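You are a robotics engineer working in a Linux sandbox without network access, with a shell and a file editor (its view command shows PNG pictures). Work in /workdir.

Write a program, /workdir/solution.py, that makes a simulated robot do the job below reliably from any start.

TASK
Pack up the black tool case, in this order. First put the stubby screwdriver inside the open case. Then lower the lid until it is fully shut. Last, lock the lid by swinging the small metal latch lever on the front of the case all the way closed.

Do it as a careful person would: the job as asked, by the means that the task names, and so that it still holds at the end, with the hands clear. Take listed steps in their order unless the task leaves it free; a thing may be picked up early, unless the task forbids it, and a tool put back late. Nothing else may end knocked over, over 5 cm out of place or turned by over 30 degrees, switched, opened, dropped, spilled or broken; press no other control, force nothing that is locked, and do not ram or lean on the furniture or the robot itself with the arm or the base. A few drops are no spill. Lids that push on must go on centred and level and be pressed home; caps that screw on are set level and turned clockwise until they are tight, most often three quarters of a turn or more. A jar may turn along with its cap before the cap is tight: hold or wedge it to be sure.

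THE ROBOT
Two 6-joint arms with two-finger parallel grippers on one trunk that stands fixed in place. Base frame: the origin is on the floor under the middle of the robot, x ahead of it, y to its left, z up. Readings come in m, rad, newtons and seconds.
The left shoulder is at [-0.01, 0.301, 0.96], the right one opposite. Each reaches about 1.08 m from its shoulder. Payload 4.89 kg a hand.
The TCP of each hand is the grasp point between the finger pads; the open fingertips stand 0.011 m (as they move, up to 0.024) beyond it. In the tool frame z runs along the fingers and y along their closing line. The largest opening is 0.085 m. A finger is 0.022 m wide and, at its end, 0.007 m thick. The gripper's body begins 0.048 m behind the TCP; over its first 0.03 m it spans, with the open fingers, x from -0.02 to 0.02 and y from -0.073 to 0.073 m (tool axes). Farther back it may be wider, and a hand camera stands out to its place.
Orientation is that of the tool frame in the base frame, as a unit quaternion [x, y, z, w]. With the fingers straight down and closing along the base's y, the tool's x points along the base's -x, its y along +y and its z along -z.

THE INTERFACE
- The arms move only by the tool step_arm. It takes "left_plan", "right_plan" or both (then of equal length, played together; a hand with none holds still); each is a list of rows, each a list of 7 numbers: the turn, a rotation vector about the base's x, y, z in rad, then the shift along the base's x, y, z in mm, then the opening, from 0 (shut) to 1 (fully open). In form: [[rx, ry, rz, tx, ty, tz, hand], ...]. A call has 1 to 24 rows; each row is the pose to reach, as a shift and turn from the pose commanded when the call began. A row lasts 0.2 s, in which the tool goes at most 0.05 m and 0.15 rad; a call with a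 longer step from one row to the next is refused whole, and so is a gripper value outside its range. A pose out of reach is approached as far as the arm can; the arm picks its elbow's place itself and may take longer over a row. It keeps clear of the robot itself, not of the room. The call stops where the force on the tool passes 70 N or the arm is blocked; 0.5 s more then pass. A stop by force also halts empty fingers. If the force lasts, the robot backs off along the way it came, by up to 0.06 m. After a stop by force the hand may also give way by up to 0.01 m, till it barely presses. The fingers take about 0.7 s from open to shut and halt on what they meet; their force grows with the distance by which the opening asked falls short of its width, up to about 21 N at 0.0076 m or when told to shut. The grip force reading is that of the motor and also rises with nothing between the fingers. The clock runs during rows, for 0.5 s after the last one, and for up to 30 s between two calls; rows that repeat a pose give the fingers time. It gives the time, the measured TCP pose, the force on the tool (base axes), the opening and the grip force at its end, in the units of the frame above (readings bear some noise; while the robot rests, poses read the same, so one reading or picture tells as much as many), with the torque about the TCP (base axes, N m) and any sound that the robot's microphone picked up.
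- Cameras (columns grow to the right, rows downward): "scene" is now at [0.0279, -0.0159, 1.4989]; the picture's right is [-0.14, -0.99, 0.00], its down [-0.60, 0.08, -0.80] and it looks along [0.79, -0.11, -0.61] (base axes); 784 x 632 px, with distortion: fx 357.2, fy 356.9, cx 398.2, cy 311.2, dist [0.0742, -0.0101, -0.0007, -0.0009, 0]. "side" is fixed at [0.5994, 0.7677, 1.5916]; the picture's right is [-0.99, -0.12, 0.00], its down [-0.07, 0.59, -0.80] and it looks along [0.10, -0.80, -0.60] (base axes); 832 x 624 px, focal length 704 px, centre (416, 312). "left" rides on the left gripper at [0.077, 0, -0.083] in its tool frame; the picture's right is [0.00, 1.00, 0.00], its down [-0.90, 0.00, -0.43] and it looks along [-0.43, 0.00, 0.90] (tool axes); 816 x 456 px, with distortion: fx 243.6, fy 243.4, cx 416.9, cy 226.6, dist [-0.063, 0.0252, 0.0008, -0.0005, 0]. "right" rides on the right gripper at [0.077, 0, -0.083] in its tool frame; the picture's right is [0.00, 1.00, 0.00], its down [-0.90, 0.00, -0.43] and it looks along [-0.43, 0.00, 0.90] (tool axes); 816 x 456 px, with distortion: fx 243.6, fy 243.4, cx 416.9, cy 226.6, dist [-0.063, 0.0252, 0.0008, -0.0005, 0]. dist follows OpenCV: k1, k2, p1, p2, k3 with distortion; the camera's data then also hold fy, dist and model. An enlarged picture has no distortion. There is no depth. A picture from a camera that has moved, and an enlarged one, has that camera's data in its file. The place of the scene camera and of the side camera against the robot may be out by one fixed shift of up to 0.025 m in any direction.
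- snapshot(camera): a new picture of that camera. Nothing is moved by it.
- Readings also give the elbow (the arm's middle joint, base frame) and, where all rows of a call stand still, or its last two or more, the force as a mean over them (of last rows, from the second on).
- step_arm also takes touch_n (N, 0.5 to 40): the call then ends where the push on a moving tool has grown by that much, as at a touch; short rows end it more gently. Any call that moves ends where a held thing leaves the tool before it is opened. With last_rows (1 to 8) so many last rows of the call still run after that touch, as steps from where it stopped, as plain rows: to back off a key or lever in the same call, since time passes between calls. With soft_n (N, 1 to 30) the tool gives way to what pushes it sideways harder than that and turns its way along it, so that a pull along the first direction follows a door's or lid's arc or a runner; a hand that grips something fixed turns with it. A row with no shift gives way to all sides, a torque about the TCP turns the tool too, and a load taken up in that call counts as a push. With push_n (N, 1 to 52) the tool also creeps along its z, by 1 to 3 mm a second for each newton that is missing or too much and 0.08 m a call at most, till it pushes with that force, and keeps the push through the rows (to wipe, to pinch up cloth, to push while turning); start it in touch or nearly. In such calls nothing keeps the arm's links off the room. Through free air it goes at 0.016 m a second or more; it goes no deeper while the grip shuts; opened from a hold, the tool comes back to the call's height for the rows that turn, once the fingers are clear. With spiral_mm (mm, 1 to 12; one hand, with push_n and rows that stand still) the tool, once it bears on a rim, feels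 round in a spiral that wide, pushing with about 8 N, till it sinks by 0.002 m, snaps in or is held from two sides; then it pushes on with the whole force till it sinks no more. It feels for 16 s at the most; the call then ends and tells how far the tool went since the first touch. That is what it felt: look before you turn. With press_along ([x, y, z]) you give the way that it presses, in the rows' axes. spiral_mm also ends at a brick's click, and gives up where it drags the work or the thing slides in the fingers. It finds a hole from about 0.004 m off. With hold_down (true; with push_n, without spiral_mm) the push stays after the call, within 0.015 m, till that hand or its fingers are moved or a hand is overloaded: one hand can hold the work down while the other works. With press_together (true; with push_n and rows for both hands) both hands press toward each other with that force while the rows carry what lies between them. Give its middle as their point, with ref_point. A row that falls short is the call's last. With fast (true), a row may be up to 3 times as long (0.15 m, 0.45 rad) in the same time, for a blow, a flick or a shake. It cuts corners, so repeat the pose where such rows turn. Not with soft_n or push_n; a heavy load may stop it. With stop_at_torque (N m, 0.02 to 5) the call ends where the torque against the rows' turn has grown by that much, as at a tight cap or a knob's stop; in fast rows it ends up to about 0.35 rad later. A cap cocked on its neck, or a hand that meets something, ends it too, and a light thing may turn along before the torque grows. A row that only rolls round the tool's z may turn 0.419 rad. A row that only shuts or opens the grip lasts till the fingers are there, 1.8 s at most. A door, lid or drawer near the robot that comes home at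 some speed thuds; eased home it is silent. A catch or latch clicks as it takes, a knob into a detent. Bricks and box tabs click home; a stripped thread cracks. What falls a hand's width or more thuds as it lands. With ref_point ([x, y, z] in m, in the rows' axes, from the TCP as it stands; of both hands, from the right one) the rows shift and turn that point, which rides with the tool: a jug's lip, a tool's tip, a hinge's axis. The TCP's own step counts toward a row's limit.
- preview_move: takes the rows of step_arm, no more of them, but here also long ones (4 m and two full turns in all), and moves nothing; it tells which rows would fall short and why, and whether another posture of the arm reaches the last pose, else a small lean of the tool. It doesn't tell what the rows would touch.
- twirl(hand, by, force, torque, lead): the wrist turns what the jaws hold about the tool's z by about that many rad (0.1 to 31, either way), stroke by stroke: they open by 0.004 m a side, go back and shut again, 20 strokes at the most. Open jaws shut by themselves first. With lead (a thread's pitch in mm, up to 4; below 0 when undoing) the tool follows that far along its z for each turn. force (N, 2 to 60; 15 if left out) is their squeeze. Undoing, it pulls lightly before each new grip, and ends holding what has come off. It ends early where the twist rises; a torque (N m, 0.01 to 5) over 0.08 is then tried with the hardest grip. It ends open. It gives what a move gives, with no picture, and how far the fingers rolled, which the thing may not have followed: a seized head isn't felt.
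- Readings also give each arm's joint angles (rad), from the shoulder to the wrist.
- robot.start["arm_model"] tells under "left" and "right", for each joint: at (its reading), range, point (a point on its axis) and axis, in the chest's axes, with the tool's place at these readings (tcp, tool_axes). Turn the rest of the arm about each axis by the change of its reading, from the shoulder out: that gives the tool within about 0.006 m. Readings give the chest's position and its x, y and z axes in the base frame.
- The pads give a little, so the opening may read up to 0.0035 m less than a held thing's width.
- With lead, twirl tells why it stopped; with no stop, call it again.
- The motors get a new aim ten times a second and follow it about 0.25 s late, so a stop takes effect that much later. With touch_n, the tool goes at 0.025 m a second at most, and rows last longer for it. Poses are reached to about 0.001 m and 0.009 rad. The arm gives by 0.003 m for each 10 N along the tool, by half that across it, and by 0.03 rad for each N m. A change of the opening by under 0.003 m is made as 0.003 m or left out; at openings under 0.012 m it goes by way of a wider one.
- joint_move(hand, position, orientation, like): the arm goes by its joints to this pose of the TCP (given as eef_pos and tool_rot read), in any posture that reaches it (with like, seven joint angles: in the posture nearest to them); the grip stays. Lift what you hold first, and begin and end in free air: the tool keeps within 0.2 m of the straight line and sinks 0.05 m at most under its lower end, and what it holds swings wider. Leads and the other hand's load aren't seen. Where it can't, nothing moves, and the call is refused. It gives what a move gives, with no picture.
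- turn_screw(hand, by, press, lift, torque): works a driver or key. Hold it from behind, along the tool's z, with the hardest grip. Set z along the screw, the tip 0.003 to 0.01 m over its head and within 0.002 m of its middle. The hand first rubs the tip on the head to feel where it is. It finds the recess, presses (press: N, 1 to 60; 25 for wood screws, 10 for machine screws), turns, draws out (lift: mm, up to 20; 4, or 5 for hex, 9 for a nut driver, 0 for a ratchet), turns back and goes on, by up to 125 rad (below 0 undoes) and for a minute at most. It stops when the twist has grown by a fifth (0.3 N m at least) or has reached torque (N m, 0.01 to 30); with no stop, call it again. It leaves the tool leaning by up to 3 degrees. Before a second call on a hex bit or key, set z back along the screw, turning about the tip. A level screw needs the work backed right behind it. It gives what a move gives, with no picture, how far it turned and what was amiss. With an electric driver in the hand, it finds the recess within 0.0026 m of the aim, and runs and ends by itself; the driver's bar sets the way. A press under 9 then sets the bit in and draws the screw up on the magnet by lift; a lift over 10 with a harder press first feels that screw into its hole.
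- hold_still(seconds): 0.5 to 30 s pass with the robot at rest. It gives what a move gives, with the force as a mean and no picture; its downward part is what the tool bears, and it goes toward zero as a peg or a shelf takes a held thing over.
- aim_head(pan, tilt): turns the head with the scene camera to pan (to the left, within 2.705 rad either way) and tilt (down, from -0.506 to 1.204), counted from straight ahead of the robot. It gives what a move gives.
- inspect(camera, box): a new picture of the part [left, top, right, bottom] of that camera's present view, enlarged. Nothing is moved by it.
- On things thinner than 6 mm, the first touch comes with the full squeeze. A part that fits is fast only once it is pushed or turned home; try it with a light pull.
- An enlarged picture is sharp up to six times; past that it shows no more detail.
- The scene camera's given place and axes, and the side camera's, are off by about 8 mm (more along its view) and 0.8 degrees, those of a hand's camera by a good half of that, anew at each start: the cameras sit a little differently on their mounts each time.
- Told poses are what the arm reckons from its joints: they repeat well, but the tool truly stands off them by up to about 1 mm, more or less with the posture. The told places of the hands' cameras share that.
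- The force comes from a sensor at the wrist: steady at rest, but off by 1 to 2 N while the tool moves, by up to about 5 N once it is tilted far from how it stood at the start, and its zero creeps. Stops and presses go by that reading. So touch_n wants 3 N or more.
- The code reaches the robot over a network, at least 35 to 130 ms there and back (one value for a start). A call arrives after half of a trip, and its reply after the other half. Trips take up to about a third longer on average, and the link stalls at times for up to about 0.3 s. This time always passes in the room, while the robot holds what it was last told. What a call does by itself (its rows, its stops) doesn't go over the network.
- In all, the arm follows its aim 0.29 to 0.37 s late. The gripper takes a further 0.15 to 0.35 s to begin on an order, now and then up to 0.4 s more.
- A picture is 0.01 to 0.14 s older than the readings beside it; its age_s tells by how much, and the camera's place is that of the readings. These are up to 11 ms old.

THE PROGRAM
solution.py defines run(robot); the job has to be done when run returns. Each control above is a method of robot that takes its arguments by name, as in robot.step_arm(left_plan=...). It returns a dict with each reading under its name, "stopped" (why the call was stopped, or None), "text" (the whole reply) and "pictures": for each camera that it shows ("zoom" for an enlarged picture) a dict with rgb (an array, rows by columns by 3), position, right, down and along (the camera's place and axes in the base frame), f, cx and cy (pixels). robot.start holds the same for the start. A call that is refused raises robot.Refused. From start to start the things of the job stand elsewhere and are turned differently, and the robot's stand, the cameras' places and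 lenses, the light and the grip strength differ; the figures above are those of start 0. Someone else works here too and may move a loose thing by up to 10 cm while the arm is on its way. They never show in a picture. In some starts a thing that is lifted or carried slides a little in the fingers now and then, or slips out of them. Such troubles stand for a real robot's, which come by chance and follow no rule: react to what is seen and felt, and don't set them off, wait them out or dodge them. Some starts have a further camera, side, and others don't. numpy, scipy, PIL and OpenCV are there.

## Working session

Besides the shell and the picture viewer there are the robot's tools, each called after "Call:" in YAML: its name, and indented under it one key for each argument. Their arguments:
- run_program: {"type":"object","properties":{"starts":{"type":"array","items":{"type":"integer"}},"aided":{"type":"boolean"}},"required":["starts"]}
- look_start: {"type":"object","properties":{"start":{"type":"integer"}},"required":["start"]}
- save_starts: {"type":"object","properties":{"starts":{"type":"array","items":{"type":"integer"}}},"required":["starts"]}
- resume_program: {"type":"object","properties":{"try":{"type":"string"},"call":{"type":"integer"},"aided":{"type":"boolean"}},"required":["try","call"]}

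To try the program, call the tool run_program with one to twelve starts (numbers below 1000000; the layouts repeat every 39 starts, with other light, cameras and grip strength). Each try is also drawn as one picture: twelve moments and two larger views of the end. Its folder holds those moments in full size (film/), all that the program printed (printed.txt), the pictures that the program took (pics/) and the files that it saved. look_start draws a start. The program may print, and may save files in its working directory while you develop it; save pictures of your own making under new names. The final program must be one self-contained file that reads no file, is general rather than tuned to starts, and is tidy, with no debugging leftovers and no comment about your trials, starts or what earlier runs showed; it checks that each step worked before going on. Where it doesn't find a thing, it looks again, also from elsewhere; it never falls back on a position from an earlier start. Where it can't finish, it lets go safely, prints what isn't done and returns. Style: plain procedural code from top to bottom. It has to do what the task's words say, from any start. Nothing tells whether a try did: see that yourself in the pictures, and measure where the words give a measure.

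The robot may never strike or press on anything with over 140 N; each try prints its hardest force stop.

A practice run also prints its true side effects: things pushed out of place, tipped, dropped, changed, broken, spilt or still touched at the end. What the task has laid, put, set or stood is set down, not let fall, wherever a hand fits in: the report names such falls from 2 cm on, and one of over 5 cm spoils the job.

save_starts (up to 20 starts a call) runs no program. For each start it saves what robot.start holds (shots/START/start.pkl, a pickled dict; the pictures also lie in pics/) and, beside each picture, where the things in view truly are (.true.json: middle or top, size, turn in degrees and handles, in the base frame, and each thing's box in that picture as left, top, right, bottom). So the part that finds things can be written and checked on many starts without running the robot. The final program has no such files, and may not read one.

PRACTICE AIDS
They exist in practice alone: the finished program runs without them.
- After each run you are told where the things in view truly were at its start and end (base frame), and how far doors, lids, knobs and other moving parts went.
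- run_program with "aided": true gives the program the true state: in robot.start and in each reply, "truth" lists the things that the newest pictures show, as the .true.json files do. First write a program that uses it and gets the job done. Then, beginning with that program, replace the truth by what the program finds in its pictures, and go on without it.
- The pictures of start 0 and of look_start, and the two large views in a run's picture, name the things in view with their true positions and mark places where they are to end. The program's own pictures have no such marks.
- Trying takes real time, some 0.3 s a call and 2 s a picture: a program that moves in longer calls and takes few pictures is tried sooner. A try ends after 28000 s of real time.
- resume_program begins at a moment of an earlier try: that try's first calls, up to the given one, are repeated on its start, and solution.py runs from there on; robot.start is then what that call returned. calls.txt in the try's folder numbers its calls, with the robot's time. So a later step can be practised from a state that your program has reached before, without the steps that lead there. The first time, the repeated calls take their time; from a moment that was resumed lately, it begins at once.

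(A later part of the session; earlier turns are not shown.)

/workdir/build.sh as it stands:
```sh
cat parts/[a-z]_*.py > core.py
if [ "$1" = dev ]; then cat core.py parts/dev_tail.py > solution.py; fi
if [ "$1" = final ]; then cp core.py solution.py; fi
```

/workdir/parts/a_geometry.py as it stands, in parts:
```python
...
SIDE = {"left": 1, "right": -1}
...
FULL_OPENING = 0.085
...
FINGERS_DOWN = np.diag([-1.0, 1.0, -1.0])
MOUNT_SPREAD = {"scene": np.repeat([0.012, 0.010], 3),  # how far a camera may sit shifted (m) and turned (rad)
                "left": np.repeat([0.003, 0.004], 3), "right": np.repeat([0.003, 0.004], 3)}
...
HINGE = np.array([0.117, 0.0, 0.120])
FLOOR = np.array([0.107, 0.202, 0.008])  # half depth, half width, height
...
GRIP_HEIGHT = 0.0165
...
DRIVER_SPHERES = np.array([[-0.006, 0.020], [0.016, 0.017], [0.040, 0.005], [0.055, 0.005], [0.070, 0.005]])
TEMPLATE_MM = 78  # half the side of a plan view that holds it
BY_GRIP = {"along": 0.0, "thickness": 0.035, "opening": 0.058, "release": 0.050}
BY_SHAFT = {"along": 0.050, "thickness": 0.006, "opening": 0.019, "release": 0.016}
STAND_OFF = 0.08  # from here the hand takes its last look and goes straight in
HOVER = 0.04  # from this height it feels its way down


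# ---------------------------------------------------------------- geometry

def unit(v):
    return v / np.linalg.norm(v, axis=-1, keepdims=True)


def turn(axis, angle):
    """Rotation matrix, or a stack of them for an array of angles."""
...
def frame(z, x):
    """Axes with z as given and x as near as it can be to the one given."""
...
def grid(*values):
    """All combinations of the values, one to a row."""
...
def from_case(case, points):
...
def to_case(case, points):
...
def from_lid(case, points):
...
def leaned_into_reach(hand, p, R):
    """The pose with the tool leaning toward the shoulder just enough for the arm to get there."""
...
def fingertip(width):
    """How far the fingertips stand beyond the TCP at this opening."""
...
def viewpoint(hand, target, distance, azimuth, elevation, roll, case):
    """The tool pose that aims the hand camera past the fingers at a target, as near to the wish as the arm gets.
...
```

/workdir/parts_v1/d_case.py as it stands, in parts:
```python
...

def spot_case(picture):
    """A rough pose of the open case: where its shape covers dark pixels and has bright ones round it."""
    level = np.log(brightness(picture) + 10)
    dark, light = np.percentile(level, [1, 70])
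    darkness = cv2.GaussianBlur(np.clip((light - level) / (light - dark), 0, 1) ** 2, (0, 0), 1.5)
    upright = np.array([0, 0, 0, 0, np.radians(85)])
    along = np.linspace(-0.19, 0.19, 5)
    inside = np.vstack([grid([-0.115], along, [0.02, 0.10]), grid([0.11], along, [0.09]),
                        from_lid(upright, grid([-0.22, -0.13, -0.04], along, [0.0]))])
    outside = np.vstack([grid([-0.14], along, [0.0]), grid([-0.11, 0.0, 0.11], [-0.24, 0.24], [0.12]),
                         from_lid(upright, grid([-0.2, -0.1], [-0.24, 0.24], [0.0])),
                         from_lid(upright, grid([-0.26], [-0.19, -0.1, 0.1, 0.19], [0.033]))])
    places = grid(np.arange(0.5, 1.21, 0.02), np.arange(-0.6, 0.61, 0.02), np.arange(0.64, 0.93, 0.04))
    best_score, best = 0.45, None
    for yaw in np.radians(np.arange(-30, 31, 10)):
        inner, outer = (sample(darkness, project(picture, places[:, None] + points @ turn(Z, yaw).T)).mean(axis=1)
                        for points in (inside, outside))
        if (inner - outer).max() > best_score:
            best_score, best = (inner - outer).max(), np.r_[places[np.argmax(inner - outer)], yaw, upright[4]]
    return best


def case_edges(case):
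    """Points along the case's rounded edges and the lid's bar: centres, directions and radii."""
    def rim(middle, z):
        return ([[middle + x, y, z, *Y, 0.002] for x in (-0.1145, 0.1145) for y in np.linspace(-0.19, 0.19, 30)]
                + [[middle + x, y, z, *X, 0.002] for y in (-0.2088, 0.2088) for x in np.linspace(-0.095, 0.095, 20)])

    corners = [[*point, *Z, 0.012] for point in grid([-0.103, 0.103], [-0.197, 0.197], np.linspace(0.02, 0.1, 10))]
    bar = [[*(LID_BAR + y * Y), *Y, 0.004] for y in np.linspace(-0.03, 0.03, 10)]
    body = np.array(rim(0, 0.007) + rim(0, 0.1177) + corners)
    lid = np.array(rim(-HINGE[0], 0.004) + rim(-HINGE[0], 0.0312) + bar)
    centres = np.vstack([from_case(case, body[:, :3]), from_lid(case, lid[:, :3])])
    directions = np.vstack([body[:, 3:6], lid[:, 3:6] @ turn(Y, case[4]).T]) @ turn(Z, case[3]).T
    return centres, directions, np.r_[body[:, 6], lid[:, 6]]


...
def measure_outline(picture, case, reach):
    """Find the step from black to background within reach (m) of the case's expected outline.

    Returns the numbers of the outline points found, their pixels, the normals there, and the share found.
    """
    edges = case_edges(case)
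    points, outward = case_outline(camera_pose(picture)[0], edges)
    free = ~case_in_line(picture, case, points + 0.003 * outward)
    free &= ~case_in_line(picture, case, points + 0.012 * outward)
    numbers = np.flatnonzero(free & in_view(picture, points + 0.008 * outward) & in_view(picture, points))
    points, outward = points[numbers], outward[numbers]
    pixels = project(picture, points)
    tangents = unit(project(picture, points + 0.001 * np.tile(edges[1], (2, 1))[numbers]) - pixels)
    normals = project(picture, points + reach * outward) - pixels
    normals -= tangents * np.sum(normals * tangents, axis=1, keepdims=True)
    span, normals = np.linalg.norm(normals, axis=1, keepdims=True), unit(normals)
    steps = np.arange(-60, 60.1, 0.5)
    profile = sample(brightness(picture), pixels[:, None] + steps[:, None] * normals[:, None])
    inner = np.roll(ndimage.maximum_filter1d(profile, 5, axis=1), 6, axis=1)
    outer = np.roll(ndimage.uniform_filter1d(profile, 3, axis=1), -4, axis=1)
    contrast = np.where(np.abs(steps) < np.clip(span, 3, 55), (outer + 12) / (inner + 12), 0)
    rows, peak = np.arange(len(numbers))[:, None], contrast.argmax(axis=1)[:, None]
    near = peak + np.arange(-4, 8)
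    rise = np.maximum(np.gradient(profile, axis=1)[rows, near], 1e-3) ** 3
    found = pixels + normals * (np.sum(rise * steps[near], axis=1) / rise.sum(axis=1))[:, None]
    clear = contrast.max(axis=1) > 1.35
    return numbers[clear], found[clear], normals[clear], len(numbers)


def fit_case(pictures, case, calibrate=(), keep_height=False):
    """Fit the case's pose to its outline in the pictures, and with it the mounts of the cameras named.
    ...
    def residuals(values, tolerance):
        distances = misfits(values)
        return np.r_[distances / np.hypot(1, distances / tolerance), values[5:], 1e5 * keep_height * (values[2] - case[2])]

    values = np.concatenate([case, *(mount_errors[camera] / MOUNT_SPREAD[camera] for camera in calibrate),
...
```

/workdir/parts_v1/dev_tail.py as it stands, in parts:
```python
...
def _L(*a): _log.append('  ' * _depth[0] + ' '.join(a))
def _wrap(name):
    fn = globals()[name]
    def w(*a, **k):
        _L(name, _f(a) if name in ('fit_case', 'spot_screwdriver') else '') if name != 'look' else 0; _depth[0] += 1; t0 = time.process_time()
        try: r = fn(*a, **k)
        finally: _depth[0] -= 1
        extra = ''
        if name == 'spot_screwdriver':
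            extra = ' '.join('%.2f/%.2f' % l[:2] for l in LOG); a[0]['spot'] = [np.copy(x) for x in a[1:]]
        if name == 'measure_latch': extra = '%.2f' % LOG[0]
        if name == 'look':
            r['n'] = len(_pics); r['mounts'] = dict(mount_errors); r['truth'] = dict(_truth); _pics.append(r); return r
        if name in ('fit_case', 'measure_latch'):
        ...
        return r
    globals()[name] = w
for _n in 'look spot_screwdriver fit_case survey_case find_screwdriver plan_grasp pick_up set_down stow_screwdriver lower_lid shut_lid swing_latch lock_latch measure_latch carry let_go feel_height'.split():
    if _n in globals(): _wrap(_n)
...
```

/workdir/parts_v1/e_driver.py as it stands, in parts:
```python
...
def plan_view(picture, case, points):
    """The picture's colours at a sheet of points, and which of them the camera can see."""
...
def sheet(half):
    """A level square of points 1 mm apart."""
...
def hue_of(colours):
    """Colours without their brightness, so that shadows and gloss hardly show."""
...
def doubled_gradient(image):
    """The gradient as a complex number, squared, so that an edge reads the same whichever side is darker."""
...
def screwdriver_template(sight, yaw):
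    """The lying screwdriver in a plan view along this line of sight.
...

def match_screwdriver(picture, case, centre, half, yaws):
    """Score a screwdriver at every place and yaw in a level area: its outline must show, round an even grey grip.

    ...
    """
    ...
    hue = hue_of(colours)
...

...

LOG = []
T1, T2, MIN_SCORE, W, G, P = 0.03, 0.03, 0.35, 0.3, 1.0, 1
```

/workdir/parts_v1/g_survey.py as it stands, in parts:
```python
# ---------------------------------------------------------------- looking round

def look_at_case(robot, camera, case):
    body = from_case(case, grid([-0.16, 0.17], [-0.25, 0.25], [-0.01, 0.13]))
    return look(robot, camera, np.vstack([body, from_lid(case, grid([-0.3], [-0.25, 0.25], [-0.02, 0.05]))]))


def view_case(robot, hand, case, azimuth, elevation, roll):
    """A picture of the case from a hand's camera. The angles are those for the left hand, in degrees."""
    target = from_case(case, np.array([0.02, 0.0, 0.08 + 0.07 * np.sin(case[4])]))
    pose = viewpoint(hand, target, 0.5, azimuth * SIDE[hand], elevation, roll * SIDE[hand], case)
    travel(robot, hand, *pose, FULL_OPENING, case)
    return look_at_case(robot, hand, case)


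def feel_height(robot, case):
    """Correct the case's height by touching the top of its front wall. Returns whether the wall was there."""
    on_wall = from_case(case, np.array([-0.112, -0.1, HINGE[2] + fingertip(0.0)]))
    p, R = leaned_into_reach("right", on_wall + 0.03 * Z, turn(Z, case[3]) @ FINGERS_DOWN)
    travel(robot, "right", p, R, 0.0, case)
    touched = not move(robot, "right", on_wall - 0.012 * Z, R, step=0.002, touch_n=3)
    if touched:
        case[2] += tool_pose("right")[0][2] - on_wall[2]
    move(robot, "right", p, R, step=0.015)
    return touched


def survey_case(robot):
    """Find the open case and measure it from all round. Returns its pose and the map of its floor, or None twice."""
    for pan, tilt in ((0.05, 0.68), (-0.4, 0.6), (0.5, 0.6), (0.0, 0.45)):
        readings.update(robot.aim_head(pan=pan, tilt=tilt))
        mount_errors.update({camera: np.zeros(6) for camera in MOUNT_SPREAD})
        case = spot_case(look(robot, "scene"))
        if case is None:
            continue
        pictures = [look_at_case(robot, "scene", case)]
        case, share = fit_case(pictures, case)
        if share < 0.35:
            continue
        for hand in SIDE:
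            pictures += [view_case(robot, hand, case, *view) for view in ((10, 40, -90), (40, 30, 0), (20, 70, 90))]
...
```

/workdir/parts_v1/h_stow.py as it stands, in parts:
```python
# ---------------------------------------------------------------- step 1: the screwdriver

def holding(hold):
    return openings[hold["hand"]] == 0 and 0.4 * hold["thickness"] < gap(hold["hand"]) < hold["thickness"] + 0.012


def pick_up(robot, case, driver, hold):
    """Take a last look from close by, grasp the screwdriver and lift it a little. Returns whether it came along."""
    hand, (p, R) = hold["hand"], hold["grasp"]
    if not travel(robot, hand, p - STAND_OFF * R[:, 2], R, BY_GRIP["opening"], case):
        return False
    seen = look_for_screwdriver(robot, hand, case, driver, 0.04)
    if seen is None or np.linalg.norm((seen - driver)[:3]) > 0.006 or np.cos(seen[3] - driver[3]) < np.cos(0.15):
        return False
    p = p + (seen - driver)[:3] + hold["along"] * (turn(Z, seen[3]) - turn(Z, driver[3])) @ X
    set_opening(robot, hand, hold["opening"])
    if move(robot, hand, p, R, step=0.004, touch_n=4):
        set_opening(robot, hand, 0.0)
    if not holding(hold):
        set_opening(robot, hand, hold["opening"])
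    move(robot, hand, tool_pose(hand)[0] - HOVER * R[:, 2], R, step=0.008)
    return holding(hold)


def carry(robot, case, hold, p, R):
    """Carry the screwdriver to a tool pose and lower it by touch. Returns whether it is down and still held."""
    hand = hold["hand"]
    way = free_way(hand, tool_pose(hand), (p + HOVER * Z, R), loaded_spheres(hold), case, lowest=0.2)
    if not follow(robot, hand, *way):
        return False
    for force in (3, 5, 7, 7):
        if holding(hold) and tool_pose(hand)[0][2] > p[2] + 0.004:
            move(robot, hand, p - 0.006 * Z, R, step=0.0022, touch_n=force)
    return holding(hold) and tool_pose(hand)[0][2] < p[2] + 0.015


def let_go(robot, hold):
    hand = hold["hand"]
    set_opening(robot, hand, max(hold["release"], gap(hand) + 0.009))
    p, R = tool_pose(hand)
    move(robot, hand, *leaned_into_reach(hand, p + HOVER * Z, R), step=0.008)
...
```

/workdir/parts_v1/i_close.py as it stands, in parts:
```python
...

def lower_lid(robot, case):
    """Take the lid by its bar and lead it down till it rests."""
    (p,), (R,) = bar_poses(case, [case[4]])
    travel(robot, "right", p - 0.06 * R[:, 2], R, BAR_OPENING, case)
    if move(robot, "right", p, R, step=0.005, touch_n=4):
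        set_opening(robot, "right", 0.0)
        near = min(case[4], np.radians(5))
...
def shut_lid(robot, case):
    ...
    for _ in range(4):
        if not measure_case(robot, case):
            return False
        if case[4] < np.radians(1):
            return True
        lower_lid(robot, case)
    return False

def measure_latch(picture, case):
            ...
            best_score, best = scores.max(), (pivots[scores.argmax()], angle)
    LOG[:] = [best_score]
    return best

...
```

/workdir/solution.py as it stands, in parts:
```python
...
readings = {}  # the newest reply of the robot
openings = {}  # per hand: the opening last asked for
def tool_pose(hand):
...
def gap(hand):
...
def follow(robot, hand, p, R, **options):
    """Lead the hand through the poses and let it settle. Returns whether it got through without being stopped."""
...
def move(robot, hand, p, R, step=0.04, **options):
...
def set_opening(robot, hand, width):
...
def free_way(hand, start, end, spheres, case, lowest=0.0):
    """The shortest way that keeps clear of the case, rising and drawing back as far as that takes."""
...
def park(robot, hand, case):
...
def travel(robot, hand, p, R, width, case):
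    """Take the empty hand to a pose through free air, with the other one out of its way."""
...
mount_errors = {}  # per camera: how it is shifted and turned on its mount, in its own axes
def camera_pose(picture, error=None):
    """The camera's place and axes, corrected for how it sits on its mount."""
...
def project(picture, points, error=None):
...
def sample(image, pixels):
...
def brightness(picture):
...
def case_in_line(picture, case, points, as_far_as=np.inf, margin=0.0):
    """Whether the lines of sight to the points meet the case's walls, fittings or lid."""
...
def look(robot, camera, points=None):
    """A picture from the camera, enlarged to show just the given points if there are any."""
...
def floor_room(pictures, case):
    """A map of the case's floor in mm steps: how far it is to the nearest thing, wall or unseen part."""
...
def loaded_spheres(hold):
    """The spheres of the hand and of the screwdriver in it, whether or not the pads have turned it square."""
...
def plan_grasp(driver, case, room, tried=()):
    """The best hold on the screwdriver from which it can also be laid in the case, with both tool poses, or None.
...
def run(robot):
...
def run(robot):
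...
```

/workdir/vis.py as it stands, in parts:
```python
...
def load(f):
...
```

```bash
cd /workdir && cut -c1-170 runs/009_start2/log.txt | head -170; cat t2.py; cat data.py
```

```text
TRUTH ['stubby screwdriver', 17.0, 0, [[0.928, 0.152, 0.776]]]
TRUTH ['tool case lid', [[0.862, -0.15, 1.138]], 80.0]
TRUTH ['tool case latch', [[0.636, -0.32, 0.857]], 80.0]
4.2 L 17  [0.4496 0.6205 1.25  ] F [0.5, 0.2, 0.2] w 0.0851  
7.5 R 13  [ 0.4499 -0.6204  1.25  ] F [0.0, 0.4, 0.1] w 0.0851  
survey_case 
  fit_case ((pic1:scene), [ 0.78   -0.18    0.72    0.      1.4835])
  -> ([ 0.7582 -0.1678  0.743   0.005   1.3964], 0.8333)  cpu 0.8
  16.9 L 23  [ 0.4798 -0.0568  1.1454] F [0.2, 1.3, -1.0] w 0.0851  
  21.7 L 18  [0.5476 0.0602 1.1384] F [-0.1, 0.2, -0.6] w 0.0851  
  27.7 L 24  [ 0.5995 -0.146   1.2556] F [0.0, 0.8, -1.2] w 0.0851  
  28.9 L 2  [ 0.5994 -0.1459  1.2558] F [0.3, 0.8, -1.0] w 0.0851  
  34.9 L 24  [0.4672 0.5311 1.2512] F [-0.2, -0.3, 0.0] w 0.0851  
  36.8 L 6  [0.4497 0.6193 1.2504] F [0.1, -0.1, 0.0] w 0.0851  
  41.8 R 21  [ 0.4796 -0.2785  1.1456] F [1.3, -1.1, -0.1] w 0.0851  
  46.6 R 18  [ 0.5477 -0.3957  1.1382] F [1.8, -0.6, -0.4] w 0.0851  
  52.2 R 22  [ 0.6438 -0.1577  1.2757] F [-0.3, 0.3, 0.1] w 0.0851  
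  fit_case ((pic1:scene, pic2:left, pic3:left, pic4:left, pic5:right, pic6:right, pic7:right), [ 0.7582 -0.1678  0.743   0.005   1.3964])
  -> ([ 0.7691 -0.1502  0.7608  0.0008  1.3965], 0.9140)  cpu 7.3
  feel_height 
    64.2 R 18  [ 0.6572 -0.2503  0.9347] F [-0.3, 0.1, 0.1] w 0.0  
    68.5 R 23 T3 [ 0.6574 -0.2502  0.903 ] F [-0.2, 0.2, 0.7] w 0.0 stopped in row 18 (right hand): touch 
    70.3 R 5  [ 0.6564 -0.2502  0.9357] F [-0.1, 0.4, 0.0] w 0.0  
  -> True  cpu 0.1
  fit_case ((pic1:scene, pic2:left, pic3:left, pic4:left, pic5:right, pic6:right, pic7:right), [ 0.7691 -0.1502  0.7585  0.0008  1.3965])
  -> ([ 0.7705 -0.1504  0.7585  0.0009  1.3973], 0.9091)  cpu 10.9
-> ([ 0.7705 -0.1504  0.7585  0.0009  1.3973], <(425, 425)>)  cpu 22.0
stow_screwdriver 
  find_screwdriver 
    85.6 R 17  [ 0.4501 -0.6199  1.2499] F [0.3, 0.5, 0.0] w 0.0  
    spot_screwdriver (pic8:scene, [ 0.7705 -0.1504  0.7585  0.0009  1.3973], [0.8201 0.2996 0.7585], 0.2600)
    -> [0.9281 0.1506 0.775  0.3142] 0.41/0.42 0.22/0.20 0.20/0.21 cpu 9.2
    100.2 L 21  [0.896  0.2213 0.9832] F [0.1, 0.0, -0.1] w 0.0851  
    spot_screwdriver (pic9:left, [ 0.7705 -0.1504  0.7585  0.0009  1.3973], [0.9281 0.1506 0.775  0.3142], 0.1200)
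    -> [0.9291 0.1516 0.775  0.3142] 0.55/0.61 0.15/0.28 0.14/0.20 cpu 5.6
  -> [0.9291 0.1516 0.775  0.3142]  cpu 15.1
  plan_grasp 
  -> left/grip pitch0 lean-4 skew0 depth11 cost0.3 lay[ 0.7705 -0.1304  0.7936] lean0  cpu 0.4
  pick_up 
    TRUTH ['stubby screwdriver', 15.0, 0, [[0.865, 0.153, 0.776]]]
    110.6 L 14  [0.9265 0.1578 0.8656] F [0.3, 0.2, 0.4] w 0.0583  
    spot_screwdriver (pic10:left, [ 0.7705 -0.1504  0.7585  0.0009  1.3973], [0.9291 0.1516 0.775  0.3142], 0.0400)
    -> None 0.08/0.25 0.05/0.05 0.05/0.07 cpu 4.7
  -> False  cpu 4.8
  find_screwdriver 
    119.9 L 14  [0.8846 0.232  1.0304] F [0.2, -0.2, -0.1] w 0.0851  
    spot_screwdriver (pic11:left, [ 0.7705 -0.1504  0.7585  0.0009  1.3973], [0.9265 0.1578 0.7585], 0.1600)
    -> [0.8655 0.1528 0.775  0.2443] 0.44/0.48 0.13/0.11 0.12/0.44 cpu 6.1
  -> [0.8655 0.1528 0.775  0.2443]  cpu 6.4
  plan_grasp 
  -> left/grip pitch0 lean-4 skew-0 depth11 cost0.5 lay[ 0.7705 -0.1304  0.7936] lean0  cpu 0.4
  pick_up 
    130.9 L 15  [0.8642 0.1587 0.8649] F [0.0, 0.2, 0.6] w 0.0583  
    spot_screwdriver (pic12:left, [ 0.7705 -0.1504  0.7585  0.0009  1.3973], [0.8655 0.1528 0.775  0.2443], 0.0400)
    -> [0.8665 0.1538 0.775  0.2443] 0.43/0.43 0.12/0.37 0.08/0.08 cpu 4.3
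    136.8 L 3  [0.8642 0.1587 0.865 ] F [0.0, 0.4, 0.2] w 0.0583  
    142.0 L 22 T4 [0.8665 0.1548 0.7858] F [-0.6, 0.0, 0.2] w 0.0583  
    TRUTH ['stubby screwdriver', 14.0, 1, [[0.865, 0.154, 0.776]]]
    143.9 L 3  [0.8664 0.1547 0.7859] F [-0.3, 0.1, 0.5] w 0.0348  
    TRUTH ['stubby screwdriver', 14.0, 1, [[0.864, 0.156, 0.816]]]
    146.3 L 8  [0.8656 0.1569 0.8259] F [0.2, -0.3, -1.2] w 0.0348  
  -> True  cpu 4.5
  carry 
    TRUTH ['stubby screwdriver', 45.0, 5, [[0.769, -0.131, 0.823]]]
    150.9 L 19  [ 0.7704 -0.1302  0.8327] F [-0.1, -0.1, -0.5] w 0.0348  
    TRUTH ['stubby screwdriver', 45.0, 5, [[0.769, -0.132, 0.784]]]
    155.7 L 23 T3 [ 0.7707 -0.1304  0.7941] F [-0.1, 0.0, 0.5] w 0.0348 stopped in row 21 (left hand): touch 
  -> True  cpu 0.1
  let_go 
    TRUTH ['stubby screwdriver', 45.0, 0, [[0.768, -0.131, 0.784]]]
    157.4 L 3  [ 0.7706 -0.1304  0.7941] F [-0.1, -0.1, 0.3] w 0.05  
    159.8 L 8  [ 0.7706 -0.1304  0.8338] F [-0.1, 0.2, -0.1] w 0.05  
  -> None  cpu 0.0
  find_screwdriver 
    163.2 L 10  [ 0.7534 -0.0791  1.0385] F [0.6, 0.2, 0.2] w 0.0847  
    spot_screwdriver (pic13:left, [ 0.7705 -0.1504  0.7585  0.0009  1.3973], [ 0.7706 -0.1304  0.7585], 0.1600)
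    -> [ 0.7686 -0.1314  0.783   0.8029] 0.44/0.44 0.32/0.29 0.26/0.28 cpu 7.0
  -> [ 0.7686 -0.1314  0.783   0.8029]  cpu 7.2
-> True  cpu 38.7
shut_lid 
  176.1 L 24  [0.4497 0.62   1.2499] F [-0.1, -0.5, 0.2] w 0.0847  
  181.0 R 13  [ 0.5606 -0.3783  1.1537] F [1.8, -0.6, 0.1] w 0.0847  
  185.0 R 14  [ 0.4668 -0.2615  1.1288] F [1.2, -0.6, -0.4] w 0.0847  
  fit_case ((pic14:scene, pic15:right, pic16:right), [ 0.7705 -0.1504  0.7585  0.0009  1.3973])
  -> ([ 0.7706 -0.1502  0.7585  0.0008  1.3959], 0.9130)  cpu 1.9
  lower_lid 
    193.7 R 24  [ 0.737  -0.1701  1.1569] F [0.3, -0.5, -1.2] w 0.0239  
    196.1 R 8  [ 0.796  -0.1502  1.1625] F [0.3, -0.7, -1.3] w 0.0239  
    199.6 R 14 T4 [ 0.8512 -0.1502  1.1417] F [0.4, -0.5, -0.9] w 0.0239  
    TRUTH ['tool case lid', [[0.863, -0.15, 1.138]], 80.2]
    202.4 R 3  [ 0.8514 -0.1502  1.1401] F [1.2, 0.0, -3.2] w 0.008  
    TRUTH ['tool case lid', [[0.668, -0.15, 1.017]], 27.7]
    207.9 R 24  [ 0.654  -0.1504  1.0217] F [-0.8, 0.5, -0.8] w 0.008  
    TRUTH ['tool case lid', [[0.633, -0.15, 0.93]], 6.8]
    211.7 R 11  [ 0.6206 -0.1503  0.9345] F [-3.1, -1.1, -0.8] w 0.0076  
    TRUTH ['tool case lid', [[0.629, -0.15, 0.9]], -0.0]
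    216.4 R 23 T10 [ 0.6169 -0.1503  0.9042] F [-2.4, 0.0, -1.0] w 0.0076 stopped in row 20 (right hand): touch 
    218.2 R 3  [ 0.6189 -0.15    0.9043] F [0.2, -0.4, -1.0] w 0.0243  
    220.3 R 7  [ 0.5632 -0.1503  0.9265] F [0.7, -0.6, -1.1] w 0.0243  
  -> None  cpu 0.2
  225.9 R 24  [ 0.4499 -0.6196  1.2504] F [-0.3, 1.1, 0.1] w 0.0243  
  230.5 R 13  [ 0.5608 -0.3784  1.0843] F [1.6, -0.7, -0.2] w 0.0851  
  233.7 R 10  [ 0.4753 -0.2415  1.0805] F [1.6, -0.4, -0.1] w 0.0851  
  fit_case ((pic17:scene, pic18:right, pic19:right), [ 0.7706 -0.1502  0.7585  0.0008  0.0043])
  -> ([ 0.7697 -0.1507  0.7585  0.0004  0.0055], 0.8966)  cpu 1.6
-> True  cpu 4.8
lock_latch 
  240.4 R 20  [ 0.5379 -0.3063  0.9202] F [0.6, -0.7, -1.3] w 0.0851  
  measure_latch 
  -> ([-0.122  -0.1405  0.0925], 1.4137) 0.71 cpu 1.0
  swing_latch 
    244.1 R 8  [ 0.5553 -0.3242  0.8372] F [0.0, -0.6, -1.1] w 0.0  
    247.6 R 14 T4 [ 0.615  -0.3233  0.8383] F [-0.1, -0.5, -1.0] w 0.0  
    TRUTH ['tool case latch', [[0.636, -0.307, 0.876]], 34.3]
    253.2 R 24 T5 [ 0.615  -0.3234  0.8726] F [-0.2, -1.3, -2.5] w 0.0  
    TRUTH ['tool case latch', [[0.636, -0.291, 0.881]], -0.0]
    257.8 R 24 T5 [ 0.6145 -0.3066  0.8888] F [1.3, -1.5, -1.8] w 0.0 stopped in row 20 (right hand): touch 
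    259.3 R 14 T5 [ 0.6157 -0.3067  0.89  ] F [0.1, -0.8, -1.7] w 0.0 stopped in row 4 (right hand): touch 
    260.7 R 13 T5 [ 0.615  -0.3063  0.8899] F [0.5, -0.9, -1.5] w 0.0 stopped in row 4 (right hand): touch 
    262.3 R 4  [ 0.6149 -0.3143  0.8897] F [0.2, -0.6, -1.2] w 0.0  
    264.2 R 6  [ 0.5544 -0.3139  0.8905] F [0.3, -0.4, -1.0] w 0.0  
  -> None  cpu 0.1
  266.6 R 7  [ 0.5413 -0.3079  0.917 ] F [0.4, -0.9, -1.9] w 0.0851  
  measure_latch 
  -> ([-0.122  -0.14    0.0925], 0.0175) 0.73 cpu 1.4
-> True  cpu 2.7
273.9 R 24  [ 0.4497 -0.62    1.2507] F [-0.1, 0.9, 0.4] w 0.0851  
274.9 R 1  [ 0.4497 -0.62    1.2506] F [0.2, 1.2, 0.5] w 0.0851  
from core import *
import core,time
from data import *
np.set_printoptions(precision=1,suppress=True,linewidth=200)
def err(c,t): return np.r_[(c-t)[:3]*1000,np.degrees((c-t)[3:])]
def draw(p,c):
    im=(255*(bgr(p)/255.)**.7).astype(np.uint8);n,f,nr,_=measure_outline(p,c,.003)
    px=project(p,case_outline(camera_pose(p)[0],case_edges(c))[0][n])
    for a,b in zip(px,f):
        cv2.line(im,tuple(int(v) for v in a),tuple(int(v) for v in a+15*(b-a)),(0,255,0),1); cv2.circle(im,tuple(int(round(v)) for v in a),1,(255,255,0),-1)
    return im
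if __name__=='__main__':
  res={}
  for s in STARTS:
    d=get(s);t=true_case(d)
    for c in('scene','left','right'): mount_errors[c]=np.zeros(6)
    t0=time.time();c0=spot_case(d['scene_case'][0]);t1=time.time()
    c1,q1=fit_case([d['scene_case'][1]],c0)
    print(s,err(c0,t),err(c1,t),round(q1,2),round(t1-t0,1))
    for h in SIDE:
        t1=time.time()
        c2,q2=fit_case([d[f'{h}_case{i}'][1] for i in range(3)],c1,[h])
        print('   ',h,err(c2,t),round(q2,2),mount_errors[h]*1000,round(time.time()-t1,1))
    P=[d[f'{h}_case{i}'][1] for i in range(3) for h in SIDE]+[d['scene_case'][1]]
    c3,q3=fit_case(P,c2,['left','right','scene']);print('    all',err(c3,t),round(q3,2),mount_errors['scene']*1000)
    res[s]=(c3,dict(mount_errors))
    if s==48: cv2.imwrite('v/a.png',mont([draw(p,c3) for p in P[1:]],2,816,456))
  pickle.dump(res,open('fits.pkl','wb'))
import pickle,glob,numpy as np,cv2
from mont import mont
STARTS=[39,41,48,52,53,59,68,71,72,74]
def get(s): return pickle.load(open(glob.glob(f'runs/007_start{s}/**/data.pkl',recursive=True)[0],'rb'))
def bgr(p): return np.ascontiguousarray(p['rgb'][:,:,::-1])
def true_case(d): return np.array([*d['truth']['tool case']['top'][:2],.76,0,np.radians(80)])
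def true_driver(d):
    t=d['truth']['stubby screwdriver']; return np.array([*t['handles'][0][:2],.7765,np.radians(t['yaw'])])
```

```bash
cd /workdir && for f in runs/00[89]*/log.txt; do echo -n "$f "; grep -A1 'fit_case' $f | grep -- '->' | sed 's/cpu.*//' | awk '{n=NF; printf "%s %s | ", $(n-1), $n}'; echo; done
```

```text
runs/008_start0/log.txt 1.3946], 0.8409) | 1.3958], 0.9387) | ], 0.9273) | -0.0001], 0.9056) | 
runs/008_start1/log.txt ], 0.5489) | 1.3971], 0.9296) | 1.3954], 0.9091) | 0.0011], 0.9761) | 
runs/008_start20/log.txt 1.3952], 0.8750) | 1.3954], 0.9085) | 1.3945], 0.9533) | ], 0.9615) | 
runs/008_start23/log.txt 1.2167], 0.7895) | 1.3956], 0.9306) | 1.3966], 0.9067) | 0.0004], 0.9720) | 
runs/008_start32/log.txt 1.3963], 0.7970) | 1.3953], 0.9355) | 1.3958], 0.9157) | 0.0003], 0.9720) | 
runs/008_start9/log.txt ], 0.9398) | 1.3944], 0.9422) | 1.3964], 0.9477) | -0.0008], 0.8874) | 
runs/009_start0/log.txt 1.3964], 0.8485) | 1.3968], 0.9321) | ], 0.9333) | 1.3947], 0.9294) | 0.0045], 0.9765) | 
runs/009_start14/log.txt 1.3999], 0.9196) | 1.3959], 0.9475) | 1.3964], 0.9463) | 1.3949], 0.9658) | 0.0047], 0.9522) | 
runs/009_start15/log.txt 1.3929], 0.9643) | 1.3956], 0.9254) | 1.3953], 0.9295) | 1.3949], 0.9472) | 0.0053], 0.9714) | 
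runs/009_start17/log.txt 1.3985], 0.9669) | 1.3957], 0.9523) | 1.3961], 0.9511) | 1.3941], 0.9613) | 0.0068], 0.9148) | 
runs/009_start18/log.txt 1.2265], 0.6726) | 1.3966], 0.9261) | 1.3965], 0.9284) | 1.3955], 0.9088) | 0.0035], 0.9673) | 
runs/009_start19/log.txt 1.3972], 0.9643) | 1.3955], 0.9517) | 1.3963], 0.9544) | 1.3952], 0.9755) | 0.0042], 0.9667) | 
runs/009_start2/log.txt 1.3964], 0.8333) | 1.3965], 0.9140) | 1.3973], 0.9091) | 1.3959], 0.9130) | 0.0055], 0.8966) | 
runs/009_start33/log.txt 1.3977], 0.8333) | 1.3982], 0.9310) | 1.3981], 0.9310) | 1.3962], 0.9275) | 0.0047], 0.9009) | 
runs/009_start35/log.txt 1.3931], 0.9821) | 1.3968], 0.9488) | 1.3969], 0.9502) | 1.3934], 0.9564) | 0.0055], 0.9762) | 
runs/009_start37/log.txt 1.3904], 0.9643) | 1.3962], 0.9492) | 1.3969], 0.9427) | 1.3928], 0.9657) | 0.0041], 0.9717) | 
runs/009_start4/log.txt 1.4146], 0.7727) | 1.3971], 0.9151) | 1.3972], 0.9166) | 1.3966], 0.8860) | 0.0047], 0.8927) | 
runs/009_start8/log.txt 1.3938], 0.9098) | ], 0.9518) | 1.3972], 0.9554) | 1.3953], 0.9503) | 0.0043], 0.8932) | 
```

```bash
cd /workdir && cat > ed.py <<'EOF'
def sub(path, old, new):
    path='parts/'+path
    s=open(path).read()
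    assert s.count(old)==1,(path,old,s.count(old))
    open(path,'w').write(s.replace(old,new))
EOF
python3 - <<'EOF'
from ed import sub
# case
sub('d_case.py', open('parts/d_case.py').read().split('def spot_case')[1].split('def case_edges')[0], '''(picture, lid, heights):
    """A rough pose of the case, or None: where its shape covers dark pixels and has bright ones round it."""
    level = np.log(brightness(picture) + 10)
    dark, light = np.percentile(level, [1, 70])
    darkness = cv2.GaussianBlur(np.clip((light - level) / (light - dark), 0, 1) ** 2, (0, 0), 1.5)
    places = grid(np.arange(0.5, 1.21, 0.02), np.arange(-0.6, 0.61, 0.02), heights)
    shape, middle = np.array([0, 0, 0, 0, lid]), places.mean(axis=0)
    along = np.linspace(-0.19, 0.19, 5)
    inside = np.vstack([grid([-0.115], along, [0.02, 0.10]), grid([0.11], along, [0.09]),
                        from_lid(shape, grid([-0.22, -0.13, -0.04], along, [0.0]))])
    outside = np.vstack([grid([-0.14], along, [0.0]), grid([-0.11, 0.0, 0.11], [-0.24, 0.24], [0.12]),
                         grid([0.14], along, [0.17]), from_lid(shape, grid([-0.2, -0.1], [-0.24, 0.24], [0.0])),
                         from_lid(shape, grid([-0.26], [-0.19, -0.1, 0.1, 0.19], [0.033]))])
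    outside = outside[~case_in_line(picture, np.r_[middle, 0, lid], middle + outside)]
    best_score, best = 0.45, None
    for yaw in np.radians(np.arange(-30, 31, 10)):
        inner, outer = (sample(darkness, project(picture, places[:, None] + points @ turn(Z, yaw).T)).mean(axis=1)
                        for points in (inside, outside))
        if (inner - outer).max() > best_score:
            best_score, best = (inner - outer).max(), np.r_[places[np.argmax(inner - outer)], yaw, lid]
    return best


''')
sub('d_case.py','Returns the numbers of the outline points found, their pixels, the normals there, and the share found.','Returns the numbers of the outline points found, their pixels, the normals there, and how many were sought.')
sub('d_case.py','''        return np.r_[distances / np.hypot(1, distances / tolerance), values[5:], 1e5 * keep_height * (values[2] - case[2])]
''','''        height_change = keep_height * (values[2] - case[2])
        return np.r_[distances / np.hypot(1, distances / tolerance), values[5:], 1e5 * height_change]
''')

# driver
s=open('parts/e_driver.py').read()
s=s[:s.index('def match_screwdriver')]+'''def correlate(image, template):
    """The real part of the correlation of two real or complex images, where the second lies wholly in the first."""
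    pairs = (np.dstack([values.real, values.imag]).astype(np.float32) for values in (image, template))
    return cv2.matchTemplate(*pairs, cv2.TM_CCORR)


def match_screwdriver(picture, case, centre, half, yaws):
    """Score a screwdriver at every place and yaw in a level area: its outline must show, round an even grey grip.

    Returns the best score at each place, and the poses that go with them.
    """
    points = centre + sheet(half + TEMPLATE_MM / 1000)
    colours, seen = plan_view(picture, case, points)
    hue = hue_of(colours)
    hue_edges = doubled_gradient(hue)
    gradients = np.dstack([hue_edges, 0.3 * doubled_gradient(np.log(colours.mean(axis=2) + 15))])
    edges = gradients.sum(axis=2) / (np.abs(gradients).sum(axis=2) + FAINT_EDGE ** 2) * seen
    even = FAINT_EDGE ** 2 / (np.abs(hue_edges).sum(axis=2) + FAINT_EDGE ** 2)
    grey = np.clip((1 - np.ptp(hue, axis=2)) / 0.3, 0, 1)
    dark = np.clip((200 - colours.max(axis=2)) / 50, 0, 1)
    like_grip = even * grey * dark * seen
    places = points[TEMPLATE_MM:-TEMPLATE_MM, TEMPLATE_MM:-TEMPLATE_MM]
    scores, best_yaws = np.full(places.shape[:2], -np.inf), np.zeros(places.shape[:2])
    for yaw in yaws:
        outlines, grip = screwdriver_template(centre - camera_pose(picture)[0], yaw)
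        shown = np.maximum([correlate(edges, outline) for outline in outlines], 0.05)
        score = shown.prod(axis=0) ** 0.25 * correlate(like_grip, grip)
        best_yaws[score > scores] = yaw
        scores = np.maximum(scores, score)
    return scores, np.dstack([places, best_yaws])


def in_case(case, point):
    return bool(np.all(np.abs(to_case(case, point[:3])[:2]) < FLOOR[:2]))


def spot_screwdriver(picture, case, centre, half, least_score):
    """The pose of the screwdriver lying within a square of the table or of the case's floor, or None."""
    centre = np.r_[centre[:2], case[2] + GRIP_HEIGHT]
    scores, poses = match_screwdriver(picture, case, centre, half, np.radians(np.arange(0, 360, 8)))
    nearby = np.radians(grid([0, 180], np.arange(-12, 13, 2)).sum(axis=1))
    best_score, best = least_score, None
    for _ in range(3):
        rough = poses[np.unravel_index(scores.argmax(), scores.shape)]
        scores[np.linalg.norm(poses[..., :3] - rough[:3], axis=2) < 0.02] = -np.inf
        place = rough[:3] + FLOOR * Z * in_case(case, rough)
        close, candidates = match_screwdriver(picture, case, place, 0.015, rough[3] + nearby)
        if close.max() > best_score:
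            best_score, best = close.max(), candidates[np.unravel_index(close.argmax(), close.shape)]
    return best


'''
open('parts/e_driver.py','w').write(s)
sub('a_geometry.py','''TEMPLATE_MM = 78  # half the side of a plan view that holds it
''','''TEMPLATE_MM = 78  # half the side of a plan view that holds it
FAINT_EDGE = 0.03  # change of log colour per mm
SURE_MATCH, LIKELY_MATCH = 0.35, 0.27  # the score needed of one look alone, and of one that another bears out
''')

# survey
open('parts/g_survey.py','w').write('''# ---------------------------------------------------------------- looking round

def look_at_case(robot, camera, case):
    body = from_case(case, grid([-0.16, 0.17], [-0.25, 0.25], [-0.01, 0.13]))
    return look(robot, camera, np.vstack([body, from_lid(case, grid([-0.3], [-0.25, 0.25], [-0.02, 0.05]))]))


def view_case(robot, hand, case, view):
    """A picture of the case from a hand's camera at the given azimuth, elevation and roll."""
    target = from_case(case, np.array([0.02, 0.0, 0.08 + 0.07 * np.sin(case[4])]))
    travel(robot, hand, *viewpoint(hand, target, 0.5, *view, case), FULL_OPENING, case)
    return look_at_case(robot, hand, case)


def feel_height(robot, case):
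    """Correct the case's height by touching the top of its front wall. Returns whether the wall was there."""
    on_wall = from_case(case, np.array([-0.112, -0.1, HINGE[2] + fingertip(0.0) - 0.0007]))
    p, R = leaned_into_reach("right", on_wall + 0.03 * Z, turn(Z, case[3]) @ FINGERS_DOWN)
    travel(robot, "right", p, R, 0.0, case)
    touched = not move(robot, "right", on_wall - 0.012 * Z, R, step=0.002, touch_n=3)
    if touched:
        case[2] += tool_pose("right")[0][2] - on_wall[2]
    move(robot, "right", p, R, step=0.015)
    return touched


def survey_case(robot):
    """Find the open case and measure it from all round. Returns its pose and the map of its floor, or None twice."""
    for pan, tilt in ((0.05, 0.68), (-0.4, 0.6), (0.5, 0.6), (0.0, 0.45)):
        readings.update(robot.aim_head(pan=pan, tilt=tilt))
        mount_errors.update({camera: np.zeros(6) for camera in MOUNT_SPREAD})
        case = spot_case(look(robot, "scene"), np.radians(85), np.arange(0.64, 0.93, 0.04))
        if case is None:
            continue
        pictures = [look_at_case(robot, "scene", case)]
        case, share = fit_case(pictures, case)
        if share < 0.35:
            continue
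        for hand in SIDE:
            pictures += [view_case(robot, hand, case, view) for view in (FROM_FRONT, FROM_ASIDE, FROM_ABOVE)]
        case, share = fit_case(pictures, case, calibrate=MOUNT_SPREAD)
        if share > 0.75 and feel_height(robot, case):
            case = fit_case(pictures, case, calibrate=MOUNT_SPREAD, keep_height=True)[0]
            return case, floor_room(pictures[3::3], case)
        park(robot, "right", case)
    return None, None


def measure_case(robot, case):
    """Bring the pose of the case and its lid up to date, seeking it anew if need be. Returns whether it was found."""
    for seek in (False, True):
        for hand in SIDE:
            park(robot, hand, case)
        rough = spot_case(look(robot, "scene"), case[4], [case[2]]) if seek else case
        if rough is None:
            break
        pictures = [look_at_case(robot, "scene", rough)]
        pictures += [view_case(robot, "right", rough, view) for view in (FROM_ASIDE, FROM_FRONT_LOW)]
        for lid in (case[4], *np.radians(np.arange(0, 100, 12))):
            fitted, share = fit_case(pictures, np.r_[rough[:4], lid], keep_height=True)
            if share > 0.7:
                case[:] = fitted
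                return True
    return False


def look_for_screwdriver(robot, camera, case, centre, half, least_score):
    corners = np.r_[centre[:2], case[2]] + (half + 0.04) * grid([-1, 1], [-1, 1], [0])
    return spot_screwdriver(look(robot, camera, corners), case, centre, half, least_score)


def view_screwdriver(robot, case, place, half, view):
    """Take the nearer hand's camera over a square of the table or the case and look for the screwdriver there."""
    centre = np.r_[place[:2], case[2]]
    hand = "left" if to_case(case, centre)[1] > -0.05 else "right"
    travel(robot, hand, *viewpoint(hand, centre, 0.13 + 1.55 * half, *view, case), FULL_OPENING, case)
    return look_for_screwdriver(robot, hand, case, centre, half, SURE_MATCH)


def find_screwdriver(robot, case, last_place):
    """The screwdriver's pose or None. Looks where it last was, then from the head, then all round with the hands."""
    for view in OVERHEAD_VIEWS if last_place is not None else ():
        driver = view_screwdriver(robot, case, last_place, 0.16, view)
        if driver is not None:
            return driver
    for y in (0.45, -0.45):
        for hand in SIDE:
            park(robot, hand, case)
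        beside = from_case(case, np.array([0.05, y, 0.0]))
        glimpse = look_for_screwdriver(robot, "scene", case, beside, 0.26, LIKELY_MATCH)
        driver = None if glimpse is None else view_screwdriver(robot, case, glimpse, 0.12, OVERHEAD_VIEWS[0])
        if driver is not None:
            return driver
    for view in OVERHEAD_VIEWS:
        for place in from_case(case, SEARCH_PLACES):
            driver = view_screwdriver(robot, case, place, 0.16, view)
            if driver is not None:
                return driver
    return None


''')
sub('a_geometry.py','''HOVER = 0.04  # from this height it feels its way down
''','''HOVER = 0.04  # from this height it feels its way down

# Views for a hand's camera: azimuth, elevation and roll in degrees. Places to search, in the case's frame.
FROM_FRONT, FROM_FRONT_LOW, FROM_ASIDE, FROM_ABOVE = (10, 40, 100), (10, 30, -100), (40, 30, -15), (20, 70, -100)
OVERHEAD_VIEWS = (20, 80, -15), (70, 80, -100)
SEARCH_PLACES = np.array([[-0.05, 0.36, 0], [0, 0.1, 0], [0.2, 0.4, 0], [0, -0.1, 0],
                          [-0.05, 0.65, 0], [0.2, 0.68, 0], [-0.18, 0.1, 0], [0, -0.38, 0]])
''')

# stow
open('parts/h_stow.py','w').write('''# ---------------------------------------------------------------- step 1: the screwdriver

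def holding(hand):
    return openings[hand] == 0 and gap(hand) > 0.002


def pick_up(robot, case, driver, hold):
    """Take a last look from close by, grasp the screwdriver and lift it a little. Returns whether it came along."""
    hand, (p, R) = hold["hand"], hold["grasp"]
    if not travel(robot, hand, p - STAND_OFF * R[:, 2], R, BY_GRIP["opening"], case):
        return False
    seen = look_for_screwdriver(robot, hand, case, driver, 0.04, LIKELY_MATCH)
    if seen is None or np.linalg.norm((seen - driver)[:3]) > 0.006 or np.cos(seen[3] - driver[3]) < np.cos(0.15):
        return False
    p = p + (seen - driver)[:3] + hold["along"] * (turn(Z, seen[3]) - turn(Z, driver[3])) @ X
    set_opening(robot, hand, hold["opening"])
    if move(robot, hand, p, R, step=0.004, touch_n=4):
        set_opening(robot, hand, 0.0)
    if not holding(hand) or abs(gap(hand) - hold["thickness"]) > 0.012:
        set_opening(robot, hand, hold["opening"])
    move(robot, hand, tool_pose(hand)[0] - HOVER * R[:, 2], R, step=0.008)
    return holding(hand)


def carry(robot, case, hold, p, R):
    """Carry the screwdriver to a tool pose and lower it by touch. Returns whether it is down and still held."""
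    hand = hold["hand"]
    places, axes = free_way(hand, tool_pose(hand), (p + HOVER * Z, R), loaded_spheres(hold), case, lowest=0.2)
    descent = np.flatnonzero(places[:, 2] > case[2] + 0.18)[-1] + 1
    if not (follow(robot, hand, places[:descent], axes[:descent])
            and follow(robot, hand, places[descent:], axes[descent:], touch_n=7)):
        return False
    for force in (3, 5, 7, 7):
        if holding(hand) and tool_pose(hand)[0][2] > p[2] + 0.004:
            move(robot, hand, p - 0.006 * Z, R, step=0.0022, touch_n=force)
    return holding(hand) and tool_pose(hand)[0][2] < p[2] + 0.015


def let_go(robot, hold):
    hand = hold["hand"]
    set_opening(robot, hand, max(hold["release"], gap(hand) + 0.009))
    p, R = tool_pose(hand)
    move(robot, hand, *leaned_into_reach(hand, p + HOVER * Z, R), step=0.008)


def stow_screwdriver(robot, case, room):
    """Lay the screwdriver in the case, picking it up anew wherever it falls. Returns whether it lies there."""
    driver, tried = find_screwdriver(robot, case, None), []
    while driver is not None and len(tried) < 8:
        hold = plan_grasp(driver, case, room, tried)
        if hold is None:
            break
        hand = hold["hand"]
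        tried.append(hold["grasp"][0])
        lifted = pick_up(robot, case, driver, hold)
        laid = lifted and carry(robot, case, hold, *hold["laying"])
        if holding(hand) and not laid:
            carry(robot, case, hold, *hold["grasp"])
        if holding(hand):
            let_go(robot, hold)
        driver = find_screwdriver(robot, case, tool_pose(hand)[0])
        if lifted and not measure_case(robot, case):
            return False
        if laid and in_case(case, hold["laying"][0] if driver is None else driver):
            return True
    return driver is not None and in_case(case, driver)


''')
sub('i_close.py','''        if not measure_case(robot, case):
            return False
        if case[4] < np.radians(1):
            return True
        lower_lid(robot, case)
''','''        lower_lid(robot, case)
        if not measure_case(robot, case):
            return False
        if case[4] < np.radians(1):
            return True
''')
sub('i_close.py','''    LOG[:] = [best_score]
''','')

# dev tail
sub('dev_tail.py','''def _wrap(name):''','''LOG = []
_match = match_screwdriver
def match_screwdriver(picture, case, centre, half, yaws):
    s, p = _match(picture, case, centre, half, yaws)
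    if len(yaws) == 45: LOG.clear()
    else: LOG.append((0, s.max(), p[np.unravel_index(s.argmax(), s.shape)]))
    return s, p
def _wrap(name):''')
sub('dev_tail.py','''        if name == 'measure_latch': extra = '%.2f' % LOG[0]
''','')
sub('dev_tail.py','carry let_go feel_height','carry let_go feel_height spot_case measure_case')
EOF
sh build.sh dev; cat > t14.py <<'EOF'
import solution as S, pickle, glob, time, numpy as np, sys
for f in sorted(glob.glob('runs/009*/pics.pkl'))[:12]:
    P=pickle.load(open(f,'rb')); out=[]
    for p in P:
        if 'spot' in p:
            S.mount_errors.update(p['mounts']); t0=time.process_time()
            r=S.spot_screwdriver(p,*p['spot'][:2],float(p['spot'][2]),0.27)
            out.append('%s %.2f %.1fs'%(p['camera'][0],max(l[1] for l in S.LOG),time.process_time()-t0))
    S.mount_errors['scene']=np.zeros(6)
    print(f,out,S.spot_case(P[0],np.radians(85),np.arange(.64,.93,.04)))
EOF
python3 t14.py
```

```text
runs/009_start0/pics.pkl ['s 0.48 13.4s', 'l 0.52 4.1s', 'l 0.52 2.7s', 'l 0.49 5.2s'] [ 1.         -0.14        0.72        0.          1.48352986]
runs/009_start14/pics.pkl ['s 0.57 10.6s', 'l 0.64 4.0s', 'l 0.51 2.7s', 'l 0.64 5.1s'] [ 0.9        -0.04        0.72        0.          1.48352986]
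runs/009_start15/pics.pkl ['s 0.40 12.1s', 'l 0.44 4.8s', 'l 0.39 3.1s', 'l 0.46 7.0s'] [ 0.9        -0.1         0.72        0.          1.48352986]
runs/009_start17/pics.pkl ['s 0.54 11.3s', 'l 0.52 6.0s', 'l 0.54 4.1s', 'l 0.56 6.7s', 'l 0.69 4.3s', 'l 0.47 7.1s'] [ 0.94       -0.22        0.72        0.          1.48352986]
runs/009_start18/pics.pkl ['s 0.44 12.5s', 'l 0.55 6.1s', 'l 0.50 3.5s', 'l 0.51 7.4s', 'l 0.45 4.8s', 'l 0.47 6.5s', 'l 0.46 4.5s', 'l 0.45 9.8s', 'l 0.50 4.0s', 'l 0.47 7.2s'] [ 0.98       -0.12        0.72        0.          1.48352986]
runs/009_start19/pics.pkl ['s 0.40 12.9s', 'l 0.60 5.8s', 'l 0.72 3.6s', 'l 0.43 7.8s'] [ 0.8        -0.12        0.72        0.          1.48352986]
runs/009_start2/pics.pkl ['s 0.42 15.0s', 'l 0.61 5.9s', 'l 0.25 4.3s', 'l 0.48 7.5s', 'l 0.43 3.9s', 'l 0.44 7.3s'] [ 0.78       -0.18        0.72        0.          1.48352986]
runs/009_start33/pics.pkl ['s 0.47 11.9s', 'l 0.48 5.3s', 'l 0.65 4.1s', 'l 0.45 8.0s'] [ 0.86       -0.16        0.72        0.          1.48352986]
runs/009_start35/pics.pkl ['s 0.55 9.6s', 'l 0.56 4.5s', 'l 0.56 2.7s', 'l 0.52 5.1s', 'l 0.49 2.8s', 'l 0.49 5.4s'] [ 0.86       -0.1         0.72        0.          1.48352986]
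runs/009_start37/pics.pkl ['s 0.59 12.9s', 'l 0.65 5.9s', 'l 0.62 3.9s', 'l 0.45 7.3s'] [ 0.86       -0.12        0.72        0.          1.48352986]
runs/009_start4/pics.pkl ['s 0.41 12.5s', 'l 0.52 5.0s', 'r 0.45 3.4s', 'l 0.57 6.4s', 'r 0.48 3.1s', 'l 0.53 5.7s'] [ 0.94       -0.14        0.72        0.          1.48352986]
runs/009_start8/pics.pkl ['s 0.55 9.1s', 'l 0.62 5.0s', 'l 0.61 3.2s', 'l 0.42 6.0s', 'l 0.50 3.6s', 'l 0.51 5.8s'] [ 1.         -0.16        0.76        0.          1.48352986]
```

```bash
cd /workdir && cat > t15.py <<'EOF'
import solution as S, pickle, cProfile, pstats, numpy as np
P=[p for p in pickle.load(open('runs/009_start0/pics.pkl','rb')) if 'spot' in p]
def go():
    for p in P:
        S.mount_errors.update(p['mounts']); print(S.spot_screwdriver(p,*p['spot'][:2],float(p['spot'][2]),0.27), max(l[1] for l in S.LOG))
cProfile.run('go()','/tmp/prof'); pstats.Stats('/tmp/prof').sort_stats('tottime').print_stats(10)
EOF
python3 t15.py | cut -c1-150
```

```text
[0.97874532 0.21222167 0.77579634 1.15191731] 0.48006734251976013
[0.97674532 0.21422167 0.77579634 1.04719755] 0.5195047855377197
[0.97674532 0.21522167 0.77579634 1.01229097] 0.524833619594574
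[ 0.9464     -0.0687      0.78379634  5.41052068] 0.4927152395248413
Thu Dec 24 02:00:29 2026    /tmp/prof

         204700 function calls (204614 primitive calls) in 33.162 seconds

   Ordered by: internal time
   List reduced from 210 to 10 due to restriction <10>

   ncalls  tottime  percall  cumtime  percall filename:lineno(function)
     2460   25.064    0.010   25.064    0.010 {matchTemplate}
      984    0.897    0.001    0.897    0.001 {resize}
      492    0.813    0.002    3.906    0.008 /workdir/solution.py:492(screwdriver_template)
     2092    0.681    0.000    0.681    0.000 {method 'reduce' of 'numpy.ufunc' objects}
      984    0.652    0.001    2.107    0.002 /workdir/solution.py:497(silhouette)
       16    0.616    0.039   33.065    2.067 /workdir/solution.py:521(match_screwdriver)
     6920    0.314    0.000    0.314    0.000 {method 'astype' of 'numpy.ndarray' objects}
      540    0.147    0.000    0.147    0.000 {GaussianBlur}
```

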